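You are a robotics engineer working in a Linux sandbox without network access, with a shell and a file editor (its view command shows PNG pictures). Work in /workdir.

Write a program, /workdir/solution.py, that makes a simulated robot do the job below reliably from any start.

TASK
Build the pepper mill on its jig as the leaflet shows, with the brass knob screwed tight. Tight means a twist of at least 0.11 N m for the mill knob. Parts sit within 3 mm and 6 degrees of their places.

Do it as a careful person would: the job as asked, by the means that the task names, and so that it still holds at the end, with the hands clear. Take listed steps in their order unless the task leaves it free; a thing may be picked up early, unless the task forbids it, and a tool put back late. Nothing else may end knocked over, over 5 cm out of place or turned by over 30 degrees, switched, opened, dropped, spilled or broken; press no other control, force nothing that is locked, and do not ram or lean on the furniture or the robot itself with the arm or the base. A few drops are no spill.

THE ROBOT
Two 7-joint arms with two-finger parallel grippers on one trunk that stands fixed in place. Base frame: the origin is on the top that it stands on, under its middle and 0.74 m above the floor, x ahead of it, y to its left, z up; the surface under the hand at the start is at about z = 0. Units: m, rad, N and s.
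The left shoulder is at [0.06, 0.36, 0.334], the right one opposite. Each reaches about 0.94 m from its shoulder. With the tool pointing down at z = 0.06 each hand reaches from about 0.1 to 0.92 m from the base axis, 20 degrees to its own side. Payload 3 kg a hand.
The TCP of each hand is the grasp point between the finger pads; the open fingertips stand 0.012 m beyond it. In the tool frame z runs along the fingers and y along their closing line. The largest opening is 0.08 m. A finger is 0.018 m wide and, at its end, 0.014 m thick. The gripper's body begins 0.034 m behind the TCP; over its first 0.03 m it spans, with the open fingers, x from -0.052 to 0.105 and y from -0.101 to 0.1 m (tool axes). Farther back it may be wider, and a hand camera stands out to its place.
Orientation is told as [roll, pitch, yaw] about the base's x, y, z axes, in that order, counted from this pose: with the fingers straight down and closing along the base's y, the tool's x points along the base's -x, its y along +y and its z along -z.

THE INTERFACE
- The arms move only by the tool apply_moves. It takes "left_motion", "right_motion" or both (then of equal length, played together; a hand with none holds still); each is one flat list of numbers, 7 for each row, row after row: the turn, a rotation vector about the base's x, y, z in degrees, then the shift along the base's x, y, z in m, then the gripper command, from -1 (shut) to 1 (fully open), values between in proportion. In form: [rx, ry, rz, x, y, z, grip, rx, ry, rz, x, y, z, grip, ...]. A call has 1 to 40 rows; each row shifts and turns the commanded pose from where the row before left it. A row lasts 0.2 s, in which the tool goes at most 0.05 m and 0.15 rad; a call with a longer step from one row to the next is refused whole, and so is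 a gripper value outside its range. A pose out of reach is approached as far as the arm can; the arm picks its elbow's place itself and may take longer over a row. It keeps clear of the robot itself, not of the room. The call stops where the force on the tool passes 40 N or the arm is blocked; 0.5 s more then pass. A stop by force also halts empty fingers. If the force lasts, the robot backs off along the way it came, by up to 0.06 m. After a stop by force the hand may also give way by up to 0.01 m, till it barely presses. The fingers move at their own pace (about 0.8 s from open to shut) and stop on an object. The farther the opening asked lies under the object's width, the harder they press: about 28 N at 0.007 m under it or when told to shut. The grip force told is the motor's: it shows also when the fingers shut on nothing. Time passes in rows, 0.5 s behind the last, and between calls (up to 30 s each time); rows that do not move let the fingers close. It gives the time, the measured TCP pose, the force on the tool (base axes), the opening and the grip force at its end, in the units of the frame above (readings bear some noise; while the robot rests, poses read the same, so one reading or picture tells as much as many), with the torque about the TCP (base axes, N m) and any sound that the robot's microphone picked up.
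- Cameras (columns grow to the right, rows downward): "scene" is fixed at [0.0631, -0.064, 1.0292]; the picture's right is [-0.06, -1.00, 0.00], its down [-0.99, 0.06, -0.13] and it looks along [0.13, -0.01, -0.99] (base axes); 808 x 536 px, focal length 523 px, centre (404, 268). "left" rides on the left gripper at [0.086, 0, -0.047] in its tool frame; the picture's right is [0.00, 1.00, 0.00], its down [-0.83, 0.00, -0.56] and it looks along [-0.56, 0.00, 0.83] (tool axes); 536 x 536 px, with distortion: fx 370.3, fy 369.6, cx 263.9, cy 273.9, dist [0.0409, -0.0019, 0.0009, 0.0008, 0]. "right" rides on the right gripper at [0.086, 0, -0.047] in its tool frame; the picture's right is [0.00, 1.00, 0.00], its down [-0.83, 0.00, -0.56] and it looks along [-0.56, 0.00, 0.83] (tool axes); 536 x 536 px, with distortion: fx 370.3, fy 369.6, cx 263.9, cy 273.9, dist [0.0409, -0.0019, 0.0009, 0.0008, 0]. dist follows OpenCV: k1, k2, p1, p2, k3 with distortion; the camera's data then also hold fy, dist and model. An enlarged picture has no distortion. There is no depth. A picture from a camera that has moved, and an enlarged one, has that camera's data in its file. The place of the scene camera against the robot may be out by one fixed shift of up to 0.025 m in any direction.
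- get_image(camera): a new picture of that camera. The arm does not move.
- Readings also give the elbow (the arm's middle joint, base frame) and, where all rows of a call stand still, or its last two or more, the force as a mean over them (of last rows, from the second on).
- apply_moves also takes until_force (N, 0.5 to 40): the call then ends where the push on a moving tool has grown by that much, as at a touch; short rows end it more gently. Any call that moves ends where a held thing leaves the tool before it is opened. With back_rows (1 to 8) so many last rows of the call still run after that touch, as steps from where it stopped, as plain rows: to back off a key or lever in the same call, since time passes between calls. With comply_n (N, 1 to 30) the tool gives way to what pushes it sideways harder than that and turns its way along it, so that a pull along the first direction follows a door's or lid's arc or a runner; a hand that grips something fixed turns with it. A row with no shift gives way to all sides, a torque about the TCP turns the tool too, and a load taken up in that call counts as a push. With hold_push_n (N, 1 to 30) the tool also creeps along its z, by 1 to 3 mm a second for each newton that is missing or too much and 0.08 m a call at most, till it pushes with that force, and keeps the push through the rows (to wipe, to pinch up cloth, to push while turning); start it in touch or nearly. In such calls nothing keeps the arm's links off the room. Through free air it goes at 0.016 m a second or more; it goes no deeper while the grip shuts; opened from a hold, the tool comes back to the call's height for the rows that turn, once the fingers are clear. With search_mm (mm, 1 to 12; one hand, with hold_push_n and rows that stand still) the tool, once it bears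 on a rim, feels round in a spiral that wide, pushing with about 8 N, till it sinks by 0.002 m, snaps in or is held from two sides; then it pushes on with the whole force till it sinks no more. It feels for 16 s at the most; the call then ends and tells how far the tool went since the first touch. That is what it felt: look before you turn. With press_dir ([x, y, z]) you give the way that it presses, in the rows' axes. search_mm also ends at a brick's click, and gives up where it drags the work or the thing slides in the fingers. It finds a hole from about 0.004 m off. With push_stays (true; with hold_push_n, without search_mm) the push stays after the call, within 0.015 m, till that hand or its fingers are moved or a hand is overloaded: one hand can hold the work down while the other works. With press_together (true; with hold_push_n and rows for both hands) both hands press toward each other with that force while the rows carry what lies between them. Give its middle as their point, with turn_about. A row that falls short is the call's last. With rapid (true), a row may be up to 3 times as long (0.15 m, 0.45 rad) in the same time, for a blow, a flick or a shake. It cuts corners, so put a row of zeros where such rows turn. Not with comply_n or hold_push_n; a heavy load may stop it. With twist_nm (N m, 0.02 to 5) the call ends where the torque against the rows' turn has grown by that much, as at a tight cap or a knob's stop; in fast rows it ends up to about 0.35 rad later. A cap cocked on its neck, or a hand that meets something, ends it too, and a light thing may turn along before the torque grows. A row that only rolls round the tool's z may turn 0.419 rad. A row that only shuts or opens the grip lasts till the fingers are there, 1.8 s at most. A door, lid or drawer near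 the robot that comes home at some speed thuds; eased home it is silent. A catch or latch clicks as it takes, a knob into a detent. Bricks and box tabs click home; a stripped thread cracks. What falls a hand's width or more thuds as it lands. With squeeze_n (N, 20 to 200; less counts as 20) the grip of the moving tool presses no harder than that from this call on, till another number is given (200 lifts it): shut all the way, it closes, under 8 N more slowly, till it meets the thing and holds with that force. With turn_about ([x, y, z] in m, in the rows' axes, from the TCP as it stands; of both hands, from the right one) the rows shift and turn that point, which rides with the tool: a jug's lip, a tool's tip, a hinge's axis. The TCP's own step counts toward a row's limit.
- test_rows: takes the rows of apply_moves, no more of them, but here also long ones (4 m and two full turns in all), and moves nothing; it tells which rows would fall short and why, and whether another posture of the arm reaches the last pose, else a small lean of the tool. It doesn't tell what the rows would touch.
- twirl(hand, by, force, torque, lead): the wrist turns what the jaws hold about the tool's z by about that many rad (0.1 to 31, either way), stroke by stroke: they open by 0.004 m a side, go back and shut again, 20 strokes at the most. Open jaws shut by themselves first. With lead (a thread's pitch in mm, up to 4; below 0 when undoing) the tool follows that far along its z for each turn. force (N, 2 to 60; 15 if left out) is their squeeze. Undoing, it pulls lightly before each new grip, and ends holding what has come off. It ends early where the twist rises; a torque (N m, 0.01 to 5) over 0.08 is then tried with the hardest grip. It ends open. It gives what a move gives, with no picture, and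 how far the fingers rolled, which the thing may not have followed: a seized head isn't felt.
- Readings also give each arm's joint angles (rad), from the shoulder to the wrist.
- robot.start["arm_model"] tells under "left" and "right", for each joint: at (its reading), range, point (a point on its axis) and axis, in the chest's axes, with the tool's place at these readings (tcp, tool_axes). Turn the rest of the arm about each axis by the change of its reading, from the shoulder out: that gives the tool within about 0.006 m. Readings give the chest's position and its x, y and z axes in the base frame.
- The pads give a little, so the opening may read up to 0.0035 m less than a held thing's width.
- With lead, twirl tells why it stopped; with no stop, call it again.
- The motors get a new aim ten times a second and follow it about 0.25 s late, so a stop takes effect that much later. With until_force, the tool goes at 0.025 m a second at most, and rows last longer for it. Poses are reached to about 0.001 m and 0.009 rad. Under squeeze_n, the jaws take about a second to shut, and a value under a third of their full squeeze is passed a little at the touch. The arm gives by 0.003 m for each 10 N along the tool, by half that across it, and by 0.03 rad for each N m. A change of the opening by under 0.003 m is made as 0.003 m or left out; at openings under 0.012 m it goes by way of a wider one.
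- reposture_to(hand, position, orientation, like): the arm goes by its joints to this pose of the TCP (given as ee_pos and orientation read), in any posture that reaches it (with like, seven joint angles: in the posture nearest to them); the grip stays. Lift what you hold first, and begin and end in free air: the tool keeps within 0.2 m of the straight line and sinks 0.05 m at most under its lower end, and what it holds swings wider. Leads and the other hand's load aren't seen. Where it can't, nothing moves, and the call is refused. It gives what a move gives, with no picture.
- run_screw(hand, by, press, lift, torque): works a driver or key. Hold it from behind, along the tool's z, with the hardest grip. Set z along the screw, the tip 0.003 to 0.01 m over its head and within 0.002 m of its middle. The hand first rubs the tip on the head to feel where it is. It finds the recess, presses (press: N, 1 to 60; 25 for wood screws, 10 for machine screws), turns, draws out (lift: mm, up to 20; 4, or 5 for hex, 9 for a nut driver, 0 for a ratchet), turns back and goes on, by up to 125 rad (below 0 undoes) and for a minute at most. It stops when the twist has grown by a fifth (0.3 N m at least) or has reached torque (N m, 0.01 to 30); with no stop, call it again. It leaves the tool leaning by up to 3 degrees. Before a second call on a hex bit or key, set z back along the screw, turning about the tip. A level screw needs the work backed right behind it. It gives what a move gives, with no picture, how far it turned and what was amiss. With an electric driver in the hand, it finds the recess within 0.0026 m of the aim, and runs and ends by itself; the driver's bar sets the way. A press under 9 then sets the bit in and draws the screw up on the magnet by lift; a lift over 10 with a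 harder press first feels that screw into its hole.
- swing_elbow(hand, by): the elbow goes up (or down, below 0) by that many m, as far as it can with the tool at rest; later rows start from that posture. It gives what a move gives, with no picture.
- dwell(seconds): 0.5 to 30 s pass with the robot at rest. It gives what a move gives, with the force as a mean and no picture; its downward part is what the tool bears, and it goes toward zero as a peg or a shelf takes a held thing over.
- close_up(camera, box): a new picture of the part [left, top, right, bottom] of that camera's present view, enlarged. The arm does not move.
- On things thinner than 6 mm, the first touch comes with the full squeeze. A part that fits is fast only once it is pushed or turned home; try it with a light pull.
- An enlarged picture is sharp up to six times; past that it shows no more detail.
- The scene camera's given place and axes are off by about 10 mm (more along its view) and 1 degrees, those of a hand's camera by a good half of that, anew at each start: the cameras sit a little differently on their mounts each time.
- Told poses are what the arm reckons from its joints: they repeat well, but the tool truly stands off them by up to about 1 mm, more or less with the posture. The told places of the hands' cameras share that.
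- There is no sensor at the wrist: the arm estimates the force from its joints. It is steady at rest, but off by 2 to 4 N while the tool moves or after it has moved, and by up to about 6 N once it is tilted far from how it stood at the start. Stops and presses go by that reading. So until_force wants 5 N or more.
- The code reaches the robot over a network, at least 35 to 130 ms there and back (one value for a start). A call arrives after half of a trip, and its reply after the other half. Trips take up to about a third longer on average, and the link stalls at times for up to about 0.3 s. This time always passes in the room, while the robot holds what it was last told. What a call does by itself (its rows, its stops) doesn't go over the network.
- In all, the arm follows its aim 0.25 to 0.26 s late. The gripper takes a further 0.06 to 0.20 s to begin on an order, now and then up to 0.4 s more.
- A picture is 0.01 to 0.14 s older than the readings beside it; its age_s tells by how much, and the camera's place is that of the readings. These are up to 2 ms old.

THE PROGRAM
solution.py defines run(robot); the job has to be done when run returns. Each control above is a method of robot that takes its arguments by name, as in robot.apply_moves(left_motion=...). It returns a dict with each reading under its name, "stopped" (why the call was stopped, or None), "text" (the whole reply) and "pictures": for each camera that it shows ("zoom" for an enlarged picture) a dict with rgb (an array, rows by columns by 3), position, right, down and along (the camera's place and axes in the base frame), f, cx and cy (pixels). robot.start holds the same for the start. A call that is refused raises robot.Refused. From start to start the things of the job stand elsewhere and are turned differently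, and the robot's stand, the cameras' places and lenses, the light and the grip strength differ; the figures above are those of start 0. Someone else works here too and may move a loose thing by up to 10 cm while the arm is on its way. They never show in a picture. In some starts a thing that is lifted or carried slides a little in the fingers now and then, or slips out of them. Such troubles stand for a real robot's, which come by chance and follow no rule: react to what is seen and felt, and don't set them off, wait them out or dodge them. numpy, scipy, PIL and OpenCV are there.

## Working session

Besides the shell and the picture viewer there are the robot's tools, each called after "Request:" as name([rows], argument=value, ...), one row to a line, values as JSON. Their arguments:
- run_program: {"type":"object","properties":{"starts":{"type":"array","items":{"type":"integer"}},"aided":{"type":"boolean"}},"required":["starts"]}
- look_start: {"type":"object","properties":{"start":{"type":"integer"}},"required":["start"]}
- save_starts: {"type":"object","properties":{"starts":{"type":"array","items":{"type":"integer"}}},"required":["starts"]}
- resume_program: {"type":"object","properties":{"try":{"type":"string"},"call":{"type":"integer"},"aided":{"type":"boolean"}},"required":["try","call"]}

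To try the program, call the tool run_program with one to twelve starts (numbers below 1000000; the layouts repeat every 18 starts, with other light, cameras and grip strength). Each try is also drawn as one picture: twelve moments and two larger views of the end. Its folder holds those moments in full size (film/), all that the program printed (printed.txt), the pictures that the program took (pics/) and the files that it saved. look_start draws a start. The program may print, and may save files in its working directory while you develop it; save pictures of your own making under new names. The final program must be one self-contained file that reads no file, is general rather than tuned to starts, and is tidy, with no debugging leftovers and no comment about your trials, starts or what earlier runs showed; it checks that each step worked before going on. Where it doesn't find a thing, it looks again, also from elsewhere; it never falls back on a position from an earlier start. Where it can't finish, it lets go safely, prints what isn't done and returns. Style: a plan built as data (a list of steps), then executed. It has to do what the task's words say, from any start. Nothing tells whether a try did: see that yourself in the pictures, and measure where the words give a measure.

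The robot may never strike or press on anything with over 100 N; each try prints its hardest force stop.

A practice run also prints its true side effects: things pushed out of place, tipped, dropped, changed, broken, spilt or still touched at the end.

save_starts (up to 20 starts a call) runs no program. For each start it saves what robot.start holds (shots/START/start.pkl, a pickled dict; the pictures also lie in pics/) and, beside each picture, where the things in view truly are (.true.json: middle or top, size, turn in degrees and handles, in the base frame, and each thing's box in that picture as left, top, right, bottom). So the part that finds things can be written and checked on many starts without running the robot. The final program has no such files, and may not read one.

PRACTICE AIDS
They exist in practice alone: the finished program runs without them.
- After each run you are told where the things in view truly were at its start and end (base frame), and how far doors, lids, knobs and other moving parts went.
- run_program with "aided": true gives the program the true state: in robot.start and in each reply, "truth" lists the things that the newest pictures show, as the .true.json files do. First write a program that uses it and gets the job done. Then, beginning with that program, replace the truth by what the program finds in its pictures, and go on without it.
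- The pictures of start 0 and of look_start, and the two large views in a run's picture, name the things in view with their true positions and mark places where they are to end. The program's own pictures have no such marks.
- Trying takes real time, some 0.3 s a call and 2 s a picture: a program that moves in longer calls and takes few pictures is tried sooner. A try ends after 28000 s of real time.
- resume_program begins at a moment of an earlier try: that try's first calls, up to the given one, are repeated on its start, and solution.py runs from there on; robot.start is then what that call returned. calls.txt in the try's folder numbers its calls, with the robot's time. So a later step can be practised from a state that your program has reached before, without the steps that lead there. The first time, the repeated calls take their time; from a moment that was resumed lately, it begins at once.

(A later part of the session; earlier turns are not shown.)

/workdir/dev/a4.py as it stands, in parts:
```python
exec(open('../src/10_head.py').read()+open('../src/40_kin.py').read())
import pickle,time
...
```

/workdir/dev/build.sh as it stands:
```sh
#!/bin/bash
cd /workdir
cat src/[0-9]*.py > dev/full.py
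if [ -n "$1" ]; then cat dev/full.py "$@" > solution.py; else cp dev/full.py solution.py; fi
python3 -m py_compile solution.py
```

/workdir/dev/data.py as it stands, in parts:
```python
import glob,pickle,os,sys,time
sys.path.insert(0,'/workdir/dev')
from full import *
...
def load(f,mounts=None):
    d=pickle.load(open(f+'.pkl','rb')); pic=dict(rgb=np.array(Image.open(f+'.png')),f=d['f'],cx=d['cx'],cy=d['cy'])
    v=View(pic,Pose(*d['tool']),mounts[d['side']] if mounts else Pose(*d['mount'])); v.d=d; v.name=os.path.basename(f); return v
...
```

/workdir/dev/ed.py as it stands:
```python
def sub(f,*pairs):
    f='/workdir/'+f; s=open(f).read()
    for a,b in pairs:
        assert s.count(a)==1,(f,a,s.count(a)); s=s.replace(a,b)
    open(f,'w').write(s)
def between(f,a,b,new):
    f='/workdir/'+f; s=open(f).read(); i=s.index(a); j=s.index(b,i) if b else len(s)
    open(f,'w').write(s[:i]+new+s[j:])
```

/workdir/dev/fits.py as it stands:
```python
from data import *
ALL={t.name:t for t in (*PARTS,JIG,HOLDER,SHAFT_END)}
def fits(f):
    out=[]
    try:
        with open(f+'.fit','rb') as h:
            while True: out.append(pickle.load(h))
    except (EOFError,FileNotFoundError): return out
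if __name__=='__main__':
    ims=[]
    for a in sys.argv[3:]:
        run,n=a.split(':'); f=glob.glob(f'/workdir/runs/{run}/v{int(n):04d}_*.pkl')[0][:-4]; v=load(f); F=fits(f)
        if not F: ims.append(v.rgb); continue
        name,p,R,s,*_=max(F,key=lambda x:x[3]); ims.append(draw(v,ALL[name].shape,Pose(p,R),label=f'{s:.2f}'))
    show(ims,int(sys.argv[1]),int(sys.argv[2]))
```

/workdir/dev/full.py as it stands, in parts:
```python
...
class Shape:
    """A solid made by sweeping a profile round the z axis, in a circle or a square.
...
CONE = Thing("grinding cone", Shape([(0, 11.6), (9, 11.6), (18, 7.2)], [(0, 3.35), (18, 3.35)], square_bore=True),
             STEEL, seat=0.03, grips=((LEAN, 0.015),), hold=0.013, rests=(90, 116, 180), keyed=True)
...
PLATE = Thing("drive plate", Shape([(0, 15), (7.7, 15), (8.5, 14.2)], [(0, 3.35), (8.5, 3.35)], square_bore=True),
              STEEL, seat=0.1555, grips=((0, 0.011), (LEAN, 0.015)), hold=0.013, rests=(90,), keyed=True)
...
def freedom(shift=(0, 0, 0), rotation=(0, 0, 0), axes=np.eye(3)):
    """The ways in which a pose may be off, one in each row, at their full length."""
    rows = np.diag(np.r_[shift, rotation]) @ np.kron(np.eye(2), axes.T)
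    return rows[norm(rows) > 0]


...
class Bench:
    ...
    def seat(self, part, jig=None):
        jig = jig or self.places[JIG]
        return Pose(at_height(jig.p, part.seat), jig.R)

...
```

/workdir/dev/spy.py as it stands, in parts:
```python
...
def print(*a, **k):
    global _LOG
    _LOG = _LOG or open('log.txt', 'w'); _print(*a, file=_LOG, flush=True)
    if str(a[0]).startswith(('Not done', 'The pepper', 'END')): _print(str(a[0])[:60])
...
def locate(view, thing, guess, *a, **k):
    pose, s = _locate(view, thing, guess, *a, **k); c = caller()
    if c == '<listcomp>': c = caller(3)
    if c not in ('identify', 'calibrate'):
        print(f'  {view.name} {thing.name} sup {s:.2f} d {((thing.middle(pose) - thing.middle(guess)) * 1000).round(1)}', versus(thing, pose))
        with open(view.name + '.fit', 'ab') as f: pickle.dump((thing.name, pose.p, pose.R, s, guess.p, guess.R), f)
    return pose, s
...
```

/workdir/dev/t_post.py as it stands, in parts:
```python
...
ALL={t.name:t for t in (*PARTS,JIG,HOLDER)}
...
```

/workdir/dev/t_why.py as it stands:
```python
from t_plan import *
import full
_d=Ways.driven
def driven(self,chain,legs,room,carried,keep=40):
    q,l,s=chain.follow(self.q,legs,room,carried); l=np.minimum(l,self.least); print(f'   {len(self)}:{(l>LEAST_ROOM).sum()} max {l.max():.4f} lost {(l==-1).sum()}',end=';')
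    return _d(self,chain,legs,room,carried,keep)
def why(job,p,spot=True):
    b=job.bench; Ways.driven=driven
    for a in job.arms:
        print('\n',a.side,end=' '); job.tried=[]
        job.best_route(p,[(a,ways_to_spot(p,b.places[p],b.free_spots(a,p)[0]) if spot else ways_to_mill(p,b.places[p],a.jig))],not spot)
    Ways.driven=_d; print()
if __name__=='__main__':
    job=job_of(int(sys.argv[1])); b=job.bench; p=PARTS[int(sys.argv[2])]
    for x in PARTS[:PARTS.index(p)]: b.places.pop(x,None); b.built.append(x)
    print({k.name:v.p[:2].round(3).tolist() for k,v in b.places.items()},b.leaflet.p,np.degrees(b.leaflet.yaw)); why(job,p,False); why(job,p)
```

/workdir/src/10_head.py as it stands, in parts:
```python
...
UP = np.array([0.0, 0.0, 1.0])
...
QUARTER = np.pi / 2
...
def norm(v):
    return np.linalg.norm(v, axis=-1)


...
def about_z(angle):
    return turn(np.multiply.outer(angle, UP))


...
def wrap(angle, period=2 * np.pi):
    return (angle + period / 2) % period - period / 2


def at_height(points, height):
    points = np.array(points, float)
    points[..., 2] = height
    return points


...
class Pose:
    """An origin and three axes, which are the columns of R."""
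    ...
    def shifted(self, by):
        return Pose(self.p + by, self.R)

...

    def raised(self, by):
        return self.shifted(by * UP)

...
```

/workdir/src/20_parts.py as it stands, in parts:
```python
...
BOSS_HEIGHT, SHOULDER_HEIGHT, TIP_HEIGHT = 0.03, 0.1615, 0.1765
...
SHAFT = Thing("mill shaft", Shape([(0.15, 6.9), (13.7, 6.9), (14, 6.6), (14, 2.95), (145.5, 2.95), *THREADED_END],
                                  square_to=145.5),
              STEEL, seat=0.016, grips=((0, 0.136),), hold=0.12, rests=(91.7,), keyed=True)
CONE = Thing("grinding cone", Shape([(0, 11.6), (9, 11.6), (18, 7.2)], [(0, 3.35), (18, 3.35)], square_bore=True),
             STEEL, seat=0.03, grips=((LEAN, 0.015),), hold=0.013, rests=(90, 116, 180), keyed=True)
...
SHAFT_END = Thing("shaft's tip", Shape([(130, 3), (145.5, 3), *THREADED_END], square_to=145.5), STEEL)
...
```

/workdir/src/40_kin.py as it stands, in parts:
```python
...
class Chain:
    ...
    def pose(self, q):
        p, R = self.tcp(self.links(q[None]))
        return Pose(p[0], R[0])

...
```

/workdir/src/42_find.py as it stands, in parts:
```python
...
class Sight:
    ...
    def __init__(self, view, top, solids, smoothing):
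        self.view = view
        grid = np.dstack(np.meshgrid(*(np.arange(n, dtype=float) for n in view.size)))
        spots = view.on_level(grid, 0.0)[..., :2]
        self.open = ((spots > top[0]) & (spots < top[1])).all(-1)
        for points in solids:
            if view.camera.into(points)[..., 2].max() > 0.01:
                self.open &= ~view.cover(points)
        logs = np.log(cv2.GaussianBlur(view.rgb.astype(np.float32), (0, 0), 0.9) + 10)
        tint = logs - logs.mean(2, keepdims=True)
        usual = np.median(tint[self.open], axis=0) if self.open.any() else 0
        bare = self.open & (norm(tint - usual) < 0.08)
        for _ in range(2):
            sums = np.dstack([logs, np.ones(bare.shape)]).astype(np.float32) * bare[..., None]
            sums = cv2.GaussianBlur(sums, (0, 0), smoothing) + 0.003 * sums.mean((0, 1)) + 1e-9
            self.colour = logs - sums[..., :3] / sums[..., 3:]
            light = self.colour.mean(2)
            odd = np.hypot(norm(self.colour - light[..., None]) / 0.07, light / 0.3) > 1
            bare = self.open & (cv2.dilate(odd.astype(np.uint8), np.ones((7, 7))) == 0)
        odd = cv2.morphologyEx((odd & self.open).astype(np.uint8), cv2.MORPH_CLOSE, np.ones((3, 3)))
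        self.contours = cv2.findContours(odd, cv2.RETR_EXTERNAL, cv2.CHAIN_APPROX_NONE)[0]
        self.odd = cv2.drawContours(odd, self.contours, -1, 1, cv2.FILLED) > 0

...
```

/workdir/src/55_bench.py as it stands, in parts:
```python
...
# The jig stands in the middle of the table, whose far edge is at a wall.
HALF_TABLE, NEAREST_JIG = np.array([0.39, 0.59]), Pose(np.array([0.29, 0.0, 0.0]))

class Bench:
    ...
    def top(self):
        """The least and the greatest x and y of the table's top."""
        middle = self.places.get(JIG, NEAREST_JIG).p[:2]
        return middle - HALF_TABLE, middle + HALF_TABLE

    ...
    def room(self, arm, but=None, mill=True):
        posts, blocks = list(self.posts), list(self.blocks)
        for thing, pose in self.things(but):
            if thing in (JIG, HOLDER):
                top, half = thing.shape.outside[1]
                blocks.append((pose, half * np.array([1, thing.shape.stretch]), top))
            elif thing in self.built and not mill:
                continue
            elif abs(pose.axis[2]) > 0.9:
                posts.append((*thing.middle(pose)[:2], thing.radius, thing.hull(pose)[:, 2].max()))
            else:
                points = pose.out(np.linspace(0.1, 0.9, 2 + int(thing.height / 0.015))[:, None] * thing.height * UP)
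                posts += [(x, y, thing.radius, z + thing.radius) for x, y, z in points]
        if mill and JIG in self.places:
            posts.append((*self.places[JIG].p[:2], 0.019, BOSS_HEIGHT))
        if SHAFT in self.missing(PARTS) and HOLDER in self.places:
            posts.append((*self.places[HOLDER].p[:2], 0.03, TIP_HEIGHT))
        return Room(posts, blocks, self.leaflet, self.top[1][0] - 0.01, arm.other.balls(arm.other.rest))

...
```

View /tmp/m.png

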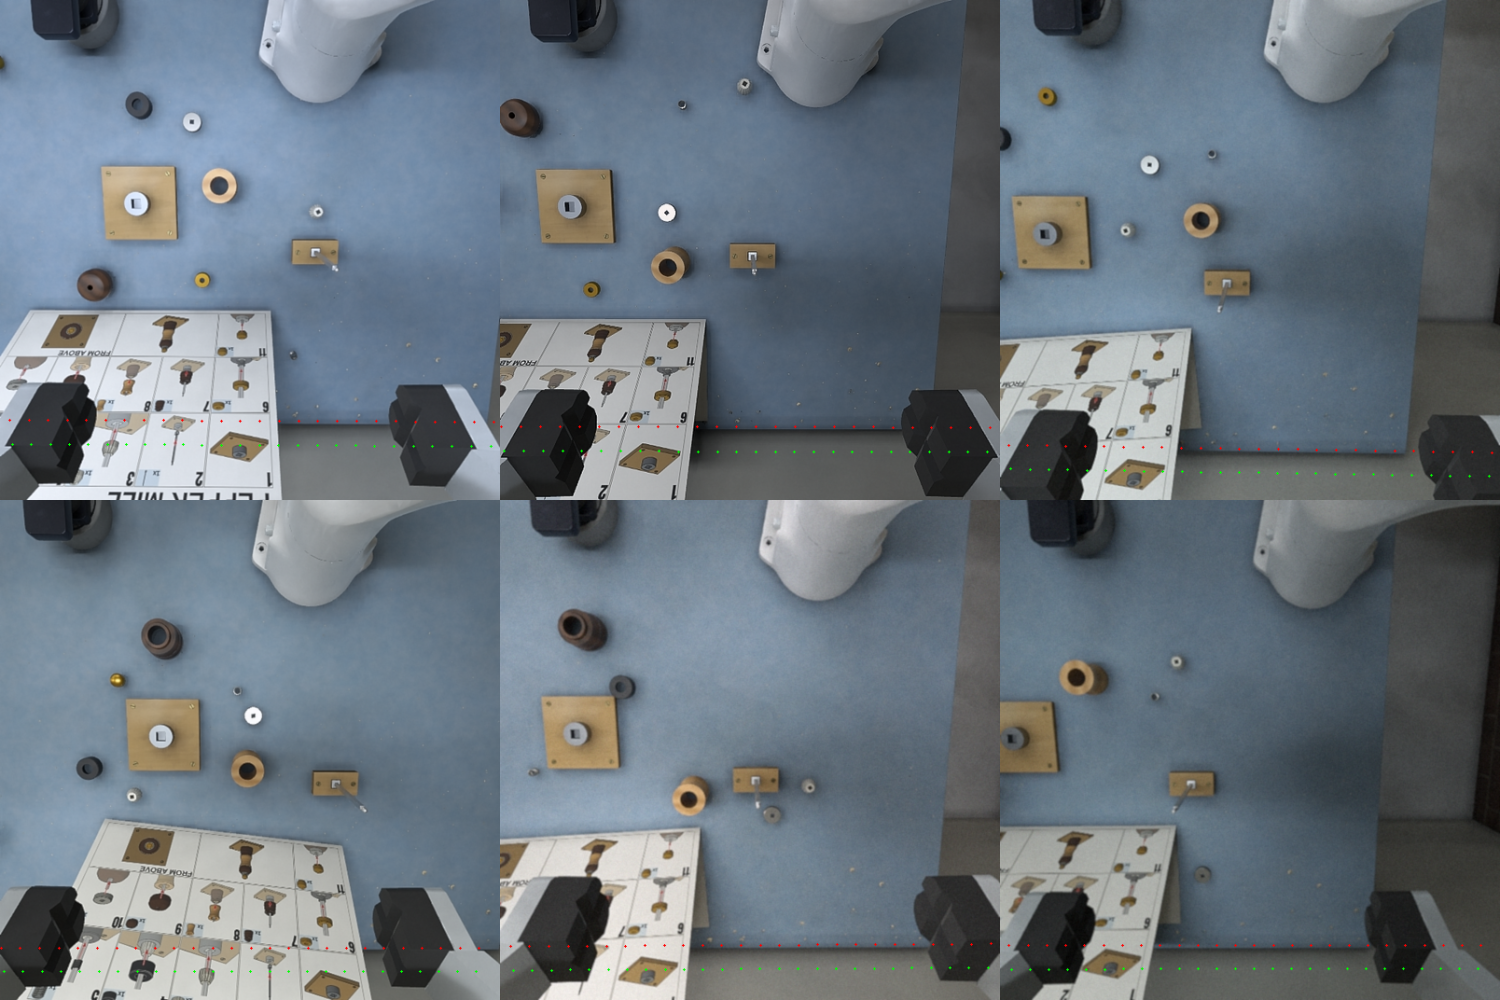

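```bash
cd /workdir; cat > /tmp/e2.py <<'EOF'
import sys; sys.path.insert(0,'/workdir/dev')
from ed import *
sub('src/55_bench.py',('np.array([0.39, 0.59])','np.array([0.4, 0.6])'),('self.top[1][0] - 0.01','self.top[1][0] - 0.002'))
sub('src/42_find.py',('(spots > top[0]) & (spots < top[1])','(spots > top[0] + 0.012) & (spots < top[1] - 0.012)'))
sub('src/10_head.py',('''    def raised(self, by):''','''    def spun(self, angle):
        return Pose(self.p, self.R @ about_z(angle))

    def raised(self, by):'''))
EOF
python3 /tmp/e2.py && dev/build.sh dev/spy.py && cd dev && python3 t_why.py 12 3; cat > t_cone2.py <<'EOF'
from t_post import *
import dataclasses
R1=dataclasses.replace(CONE,shape=Shape([(0,12),(9,12),(18,7.5)], [(0,3.35),(18,3.35)], square_bore=True, ridges=(0.955,1,1)))
def spins(v,thing,guess,hiders):
    F=[locate(v,thing,guess.spun(a),freedom((.007,.007,0),(0,0,.15)),hiders,keep=2) for a in np.arange(6)*np.pi/12]
    F.sort(key=lambda f:-f[1]); other=[s for p,s in F if abs(wrap(p.yaw-F[0][0].yaw,QUARTER))>.15]
    return F[0][0],F[0][1],max(other,default=0)
for f in sorted(glob.glob('/workdir/runs/01[0-4]*/v*_find_below.fit')):
    name,p,R,s,gp,gR=pickle.load(open(f,'rb'))
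    if name not in sys.argv[1:]: continue
    v=load(f[:-4]); t=v.d['truth'].get(name)
    if not t or t['tilt']>5: continue
    out=f.split('/')[3]+f' old {s:.2f}'
    for thing in ((CONE,R1) if 'cone' in name else (PLATE,)):
        t0=time.time(); pose,s,o=spins(v,thing,Pose(gp),[])
        out+=f' | {s:.2f} ({o:.2f}) err {((pose.p-t["centre"])*1000)[:2].round(1)} dyaw {np.degrees(wrap(pose.yaw-np.radians(t["yaw"]),QUARTER)):.1f} {time.time()-t0:.1f}s'
    print(out,flush=True)
EOF
export OMP_NUM_THREADS=1; (python3 t_cone2.py "grinding cone" > /tmp/a & python3 t_cone2.py "drive plate" > /tmp/b; wait); cat /tmp/a /tmp/b
```

```text
{'jig': [0.29, 0.07], "shaft's holder": [0.37, 0.36], 'spring': [0.557, 0.329], 'guide bush': [0.42, 0.17], 'mill foot': [0.247, -0.256], 'mill body': [0.263, 0.206], 'mill head': [0.425, -0.009], 'drive plate': [0.161, 0.159], 'mill knob': [0.07, -0.145]} [0.474 0.077 0.   ] 0.0

 left    126:0 max -0.0057 lost 0;
 right    32:0 max -0.0434 lost 0;

 left    765:2 max 0.0048 lost 0;   4:4 max 0.0048 lost 0;   6:6 max 0.0048 lost 0;   6:6 max 0.0048 lost 0;   6:6 max 0.0048 lost 0;   72:61 max 0.0048 lost 11;   24:21 max 0.0048 lost 1;
 right    97:0 max -0.0386 lost 0;
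011_start0 old 0.41 | 0.42 (0.34) err [ 0.2 -0.2] dyaw 0.3 1.2s | 0.58 (0.40) err [ 0.2 -0.2] dyaw 0.5 1.0s
011_start2 old 0.41 | 0.41 (0.31) err [-0.3  0.1] dyaw 0.3 1.1s | 0.55 (0.41) err [-0.3  0.1] dyaw 0.9 1.0s
014_start11 old 0.38 | 0.38 (0.30) err [0.  0.2] dyaw -0.5 1.1s | 0.55 (0.40) err [0.  0.2] dyaw -0.1 1.0s
014_start22 old 0.40 | 0.40 (0.31) err [-0.7  0.3] dyaw 0.4 1.1s | 0.55 (0.39) err [-0.7  0.3] dyaw 0.3 1.0s
014_start24 old 0.05 | 0.06 (0.05) err [-27.9 -45.9] dyaw 28.8 1.0s | 0.05 (0.05) err [-25.7 -48.3] dyaw -17.2 0.9s
014_start24 old 0.44 | 0.44 (0.40) err [1.4 0.2] dyaw 2.0 1.0s | 0.57 (0.45) err [1.3 0.5] dyaw 0.0 0.9s
014_start24 old 0.38 | 0.39 (0.34) err [1.2 1.2] dyaw -0.5 1.1s | 0.54 (0.39) err [1.2 1.3] dyaw 0.1 1.0s
014_start25 old 0.39 | 0.39 (0.30) err [1.2 0.2] dyaw 0.2 1.1s | 0.57 (0.40) err [1.2 0.2] dyaw 0.6 1.0s
014_start26 old 0.05 | 0.05 (0.05) err [-60.3  17.2] dyaw -36.3 1.0s | 0.05 (0.05) err [-61.4  16.9] dyaw 40.0 0.9s
014_start26 old 0.39 | 0.39 (0.32) err [-0.4  0.6] dyaw 0.4 1.2s | 0.54 (0.39) err [-0.3  0.6] dyaw 0.5 1.1s
014_start27 old 0.42 | 0.43 (0.34) err [ 0.7 -0.1] dyaw -1.4 1.1s | 0.61 (0.44) err [ 0.8 -0.1] dyaw 0.5 1.0s
014_start30 old 0.41 | 0.41 (0.29) err [ 0.1 -0.4] dyaw -0.6 1.1s | 0.57 (0.42) err [ 0.1 -0.4] dyaw -0.2 0.9s
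014_start31 old 0.43 | 0.43 (0.35) err [ 0.6 -0.3] dyaw 4.3 1.1s | 0.60 (0.45) err [ 0.4 -0.1] dyaw 0.9 0.9s
014_start31 old 0.41 | 0.41 (0.32) err [ 0.3 -0.6] dyaw -0.0 1.2s | 0.58 (0.42) err [ 0.3 -0.6] dyaw 0.1 1.0s
014_start33 old 0.40 | 0.40 (0.34) err [-0.7 -0.6] dyaw 0.2 1.1s | 0.57 (0.40) err [-0.7 -0.6] dyaw 0.4 1.0s
014_start34 old 0.25 | 0.38 (0.27) err [0.2 0.1] dyaw 0.2 1.1s | 0.53 (0.37) err [0.2 0.1] dyaw 0.9 0.9s
014_start34 old 0.21 | 0.15 (0.14) err [0.4 1. ] dyaw 1.4 1.1s | 0.14 (0.14) err [0.5 0.8] dyaw -7.9 1.0s
014_start34 old 0.38 | 0.38 (0.31) err [ 0.1 -0. ] dyaw 0.2 1.1s | 0.57 (0.41) err [ 0.1 -0. ] dyaw 0.6 1.0s
011_start0 old 0.75 | 0.79 (0.68) err [ 0.3 -0.7] dyaw -0.4 1.5s
014_start22 old 0.67 | 0.67 (0.57) err [-1.1  0.1] dyaw 0.5 1.3s
014_start26 old 0.69 | 0.68 (0.59) err [-0.4 -0. ] dyaw -0.3 1.4s
014_start27 old 0.76 | 0.76 (0.68) err [ 1.3 -1. ] dyaw 1.5 1.3s
014_start30 old 0.55 | 0.56 (0.48) err [ 0.2 -0. ] dyaw 2.1 1.3s
014_start33 old 0.76 | 0.76 (0.67) err [-1.  -0.1] dyaw 0.2 1.3s
```

```bash
cd /workdir; cat > /tmp/e3.py <<'EOF'
import sys; sys.path.insert(0,'/workdir/dev')
from ed import *
sub('src/20_parts.py',('''Shape([(0, 11.6), (9, 11.6), (18, 7.2)], [(0, 3.35), (18, 3.35)], square_bore=True),''',
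'''Shape([(0, 12), (9, 12), (18, 7.5)], [(0, 3.35), (18, 3.35)],
                                    square_bore=True, ridges=(0.955, 1, 1)),'''))
EOF
python3 /tmp/e3.py && dev/build.sh dev/spy.py && cd dev; cat > t_tip.py <<'EOF'
from t_post import *
rows=[]
for f in sorted(glob.glob('/workdir/runs/014*/v*_find_entry.fit'))[int(sys.argv[1])::2]:
    name,p,R,s,gp,gR=pickle.load(open(f,'rb'))
    if name=='jig': continue
    v=load(f[:-4]); d=v.d; t=d['truth'].get('mill shaft'); seat=Pose(gp,gR); part=ALL[d['held'][0]]
    hiders=[(part,v.tool@Pose(*d['held'][1:]))]+[(ALL[k],Pose(at_height(gp,ALL[k].seat),gR)) for k in d['built'][1:]]
    tip=lambda P:P.out((TIP_HEIGHT-SHAFT.seat-.005)*UP)
    a,sa=locate(v,SHAFT_END,seat,freedom((.0035,.0035,0),(0,0,.05)),hiders)
    b,sb=locate(v,SHAFT,seat,freedom((.001,.001,0),(.02,.02,.05)),hiders,pivot=seat.p)
    w,sw=locate(v,SHAFT,seat,freedom((.001,.001,0),(.06,.06,.05)),hiders,pivot=seat.p)
    off=seat.shifted(np.array([.008,.006,0])); _,sn=locate(v,SHAFT,off,freedom((.001,.001,0),(.02,.02,.05)),hiders,pivot=off.p)
    E=[((tip(x)-tip(seat))[:2]*1000).round(1) for x in(Pose(p,R),a,b,w)]
    rows.append((s,sa,sb,sw,sn,norm(E[1]-E[2]),norm(E[1]-E[3])))
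    if max(norm(E[1]-e) for e in E)>.6 or min(sa,sb)<.4: print(f.split('/')[3],f[-20:-15],part.name,f'{s:.2f} {sa:.2f} {sb:.2f} {sw:.2f} neg {sn:.2f}',*E,t and t['tilt'],flush=True)
print(len(rows),'\n',np.percentile(rows,[0,10,50,90,100],axis=0).round(2))
EOF
export OMP_NUM_THREADS=1; (python3 t_tip.py 0 > /tmp/a & python3 t_tip.py 1 > /tmp/b; wait); cat /tmp/a /tmp/b
```

```text
014_start27 v0166 guide bush 0.47 0.50 0.58 0.55 neg 0.18 [-3.   5.8] [0.6 0.3] [ 0.7 -0. ] [ 0.7 -0. ] 0
30 
 [[0.47 0.48 0.49 0.49 0.08 0.   0.  ]
 [0.49 0.5  0.54 0.52 0.1  0.   0.  ]
 [0.53 0.54 0.59 0.57 0.18 0.1  0.1 ]
 [0.64 0.64 0.65 0.67 0.26 0.32 0.3 ]
 [0.68 0.69 0.72 0.72 0.33 0.41 0.41]]
32 
 [[0.43 0.43 0.48 0.48 0.07 0.   0.  ]
 [0.46 0.46 0.52 0.51 0.1  0.   0.  ]
 [0.56 0.58 0.61 0.6  0.15 0.1  0.1 ]
 [0.64 0.65 0.68 0.66 0.24 0.2  0.22]
 [0.68 0.68 0.7  0.69 0.31 0.32 0.41]]
```

```bash
cd /workdir; grep -h -A14 "fit the mill knob" runs/014_start22/log.txt runs/014_start33/log.txt | cut -c1-420; grep -h "find_shaft_in_holder" runs/014*/log.txt | awk '{printf "%s ", $5}'; echo; grep -h -E "TRUTH" runs/014*/log.txt | cut -c1-120
```

```text
== fit the mill knob t=504 call 278
  route True None
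  route False right cost 0.93 at [ 0.287 -0.377  0.014] lean 20->20 yaw 0->0 least 0.042 end [ 0.42  -0.32   0.014]
  v0284_find_below mill knob sup 0.70 d [ 0.2 -0.1  0. ] err [-0.2  1.2  0.3] tilt 0/0
   [287] STOP stopped in row 18 (right hand): touch [0.2, -0.2, 1.5] [0.2876, -0.3763, 0.0147]
   [294] STOP stopped in row 10 (right hand): touch [-0.5, -0.5, 1.3] [0.4201, -0.319, 0.0145]
  survey t=551
   [301] TRUTH mill knob [0.419, -0.319, 0.01] tilt 0 yaw 67.0
  v0303_scan blob [0.588 0.434] 12 -> None 0s
  v0304_scan blob [0.617 0.487] 12 -> None 0s
  v0305_scan blob [0.422 0.307] 31c -> None 2s
  v0306_scan blob [ 0.422 -0.319] 30 -> mill knob 1.51 err [0.3 1.4 0.3] tilt 0/0 2s
  route True right cost 0.00 at [ 0.419 -0.318  0.014] lean 0->0 yaw 120->120 least 0.036 end [ 0.34  -0.029  0.178]
  v0311_find_below mill knob sup 0.73 d [ 0.2 -0.4  0. ] err [0.5 1.  0.3] tilt 0/0
  v0318_find_in_hand mill knob sup 0.62 d [ 0.3  0.9 -0.5] err [ 0.1  1.6 -0.3] tilt 1/0
--
== fit the mill knob t=495 call 274
  route True right cost 0.00 at [ 0.365 -0.128  0.014] lean 0->0 yaw 30->30 least 0.021 end [0.341 0.02  0.178]
  v0280_find_below mill knob sup 0.77 d [ 2.7 -0.3  0. ] err [ 0.4 -1.1  0.3] tilt 0/0
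  v0288_find_in_hand mill knob sup 0.65 d [ 0.6 -0.2 -0. ] err [ 1.3 -0.3 -0.1] tilt 2/1
  v0288_find_in_hand mill knob sup 0.66 d [ 0.6 -0.2 -0. ] err [ 1.3 -0.3 -0.1] tilt 1/1
  v0288_find_in_hand mill knob sup 0.66 d [ 0.6 -0.2 -0. ] err [ 1.3 -0.2 -0.1] tilt 2/1
  v0289_find_entry shaft's tip sup 0.64 d [-0.1  0.2  0. ] 
   [291] STOP stopped in row 9 (right hand): touch [0.2, -0.8, 2.2] [0.3408, 0.0201, 0.1828]
   [292] ['t: 585.3', 'fingers rolled: 16.93', 'strokes: 6']
   [293] ['t: 645.2', 'fingers rolled: 15.708', 'strokes: 6']
   [294] STOP the twist at the wrist rose to the torque asked for [0.0, -1.9, 0.3] [0.341, 0.0209, 0.1784]
   [294] ['t: 678.7', 'fingers rolled: 5.009', 'strokes: 4', 'stopped: the twist at the wrist rose to the torque asked for']
  v0297_is_seated mill knob sup 0.68 d [0.7 0.5 0. ] err [ 0.5  0.1 -0.7] tilt 0/0
  v0299_is_seated mill knob sup 0.62 d [0.1 0.2 0. ] err [-0.1 -0.3 -0.7] tilt 0/0
== take the hands clear t=687 call 301
0.60 0.20 0.19 0.20 0.20 0.20 0.60 0.72 0.64 0.57 0.63 0.63 0.59 0.65 0.66 0.68 0.37 0.42 0.43 0.37 0.38 
   [120] TRUTH mill shaft [0.42, 0.088, 0.015] tilt 99 yaw 90.0
   [301] TRUTH mill knob [0.419, -0.319, 0.01] tilt 0 yaw 67.0
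   [126] TRUTH grinding cone [0.5, 0.42, 0.009] tilt 0 yaw -147.0
   [86] TRUTH grinding cone [0.233, 0.065, 0.009] tilt 0 yaw 81.0
   [243] TRUTH guide bush [0.238, -0.169, 0.005] tilt 0 yaw 150.0
   [170] TRUTH spring [0.401, 0.498, 0.007] tilt 0 yaw -94.0
   [350] TRUTH mill knob [0.421, -0.441, 0.01] tilt 0 yaw 43.0
   [99] TRUTH grinding cone [0.42, -0.441, 0.009] tilt 0 yaw -173.0
   [168] TRUTH grinding ring [0.207, -0.268, 0.009] tilt 0 yaw -88.0
   [299] TRUTH spring [0.42, 0.44, 0.007] tilt 0 yaw -168.0
   [326] TRUTH spring [0.428, 0.451, 0.007] tilt 90 yaw 148.0
```

```bash
cd /workdir; grep -H "find_shaft_in_holder" runs/014_start{35,20}/log.txt | cut -c1-140; grep -n -E "shaft|holder" runs/014_start20/log.txt | head -12 | cut -c1-150; cd dev; python3 fits.py 4 400 $(grep -H "find_shaft_in_holder" ../runs/014_start{35,20}/log.txt | sed -E 's/.*runs\/([^/]*)\/log.txt: *v([0-9]*)_.*/\1:\2/' | sed -n '1,3p;7p')
```

```text
runs/014_start35/log.txt:  v0044_find_shaft_in_holder mill shaft sup 0.68 d [0.4 0.4 0. ] err [ 0.2 -0.3  0.4] tilt 0/0 dyaw 0
runs/014_start35/log.txt:  v0087_find_shaft_in_holder mill shaft sup 0.37 d [-1.3  2.2  0. ] err [ 78.2 291.9  -9.7] tilt 1/0 dyaw 1
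runs/014_start35/log.txt:  v0135_find_shaft_in_holder mill shaft sup 0.42 d [-1.3 -0.5  0. ] err [ 78.6 288.8  -9.7] tilt 2/0 dyaw 1
runs/014_start35/log.txt:  v0164_find_shaft_in_holder mill shaft sup 0.43 d [-1.4 -0.1  0. ] err [ 78.2 289.5  -9.7] tilt 1/0 dyaw 1
runs/014_start35/log.txt:  v0192_find_shaft_in_holder mill shaft sup 0.37 d [-1.4  0.1  0. ] err [ 78.2 289.4  -9.7] tilt 1/0 dyaw 1
runs/014_start35/log.txt:  v0239_find_shaft_in_holder mill shaft sup 0.38 d [-1.3  0.5  0. ] err [ 78.4 290.1  -9.7] tilt 1/0 dyaw 1
runs/014_start20/log.txt:  v0123_find_shaft_in_holder mill shaft sup 0.20 d [ 2.6 -1.6  0. ] err [ 2.  70.3 71.4] tilt 2/99 dyaw 0
runs/014_start20/log.txt:  v0140_find_shaft_in_holder mill shaft sup 0.19 d [ 2.3 -3.   0. ] err [ 1.7 68.9 71.4] tilt 2/99 dyaw 0
runs/014_start20/log.txt:  v0158_find_shaft_in_holder mill shaft sup 0.20 d [ 2.9 -3.   0. ] err [ 2.3 68.8 71.4] tilt 1/99 dyaw 0
runs/014_start20/log.txt:  v0176_find_shaft_in_holder mill shaft sup 0.20 d [ 2.3 -1.7  0. ] err [ 1.7 70.1 71.3] tilt 2/99 dyaw 0
runs/014_start20/log.txt:  v0194_find_shaft_in_holder mill shaft sup 0.20 d [ 3.  -1.8  0. ] err [ 2.4 70.  71.4] tilt 2/99 dyaw 0
6:  v0010_scan blob [0.435 0.154] 89 -> shaft's holder 1.63  1s
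15:  v0045_scan blob [0.437 0.159] 87 -> mill shaft 1.09 err [ 1.3 -1.1 -5.7] tilt 0/0 dyaw 0 3s
21:  v0051_scan blob [0.423 0.159] 86c -> shaft's holder 1.44  2s
27:== fit the mill shaft t=80 call 56
29:  v0061_find_below mill shaft sup 0.75 d [-1.4  0.5  0. ] err [-0.1 -0.6 -5.6] tilt 1/0 dyaw -1
30:  v0068_find_in_hand mill shaft sup 0.73 d [ 0.2 -0.6  0.5] err [ 0.5 -1.1 -5.7] tilt 0/2 dyaw -1
31:  v0068_find_in_hand mill shaft sup 0.76 d [ 0.2 -0.3  1.6] err [ 0.6 -0.8 -4.6] tilt 0/2 dyaw -1
32:  v0068_find_in_hand mill shaft sup 0.74 d [ 0.1 -1.5  0.7] err [ 0.4 -1.9 -5.6] tilt 1/2 dyaw -1
35:  v0072_find_in_hand mill shaft sup 0.69 d [-0.7  1.2  0.5] err [-0.5 -1.1 -4.7] tilt 0/2 dyaw -0
36:  v0072_find_in_hand mill shaft sup 0.71 d [-0.7  1.4  1.6] err [-0.5 -0.9 -3.6] tilt 0/2 dyaw -0
37:  v0072_find_in_hand mill shaft sup 0.70 d [-0.5  4.6  6.2] err [-0.3  2.3  1. ] tilt 0/2 dyaw -0
49:Trying to fit the mill shaft: the mill shaft doesn't go on.
```

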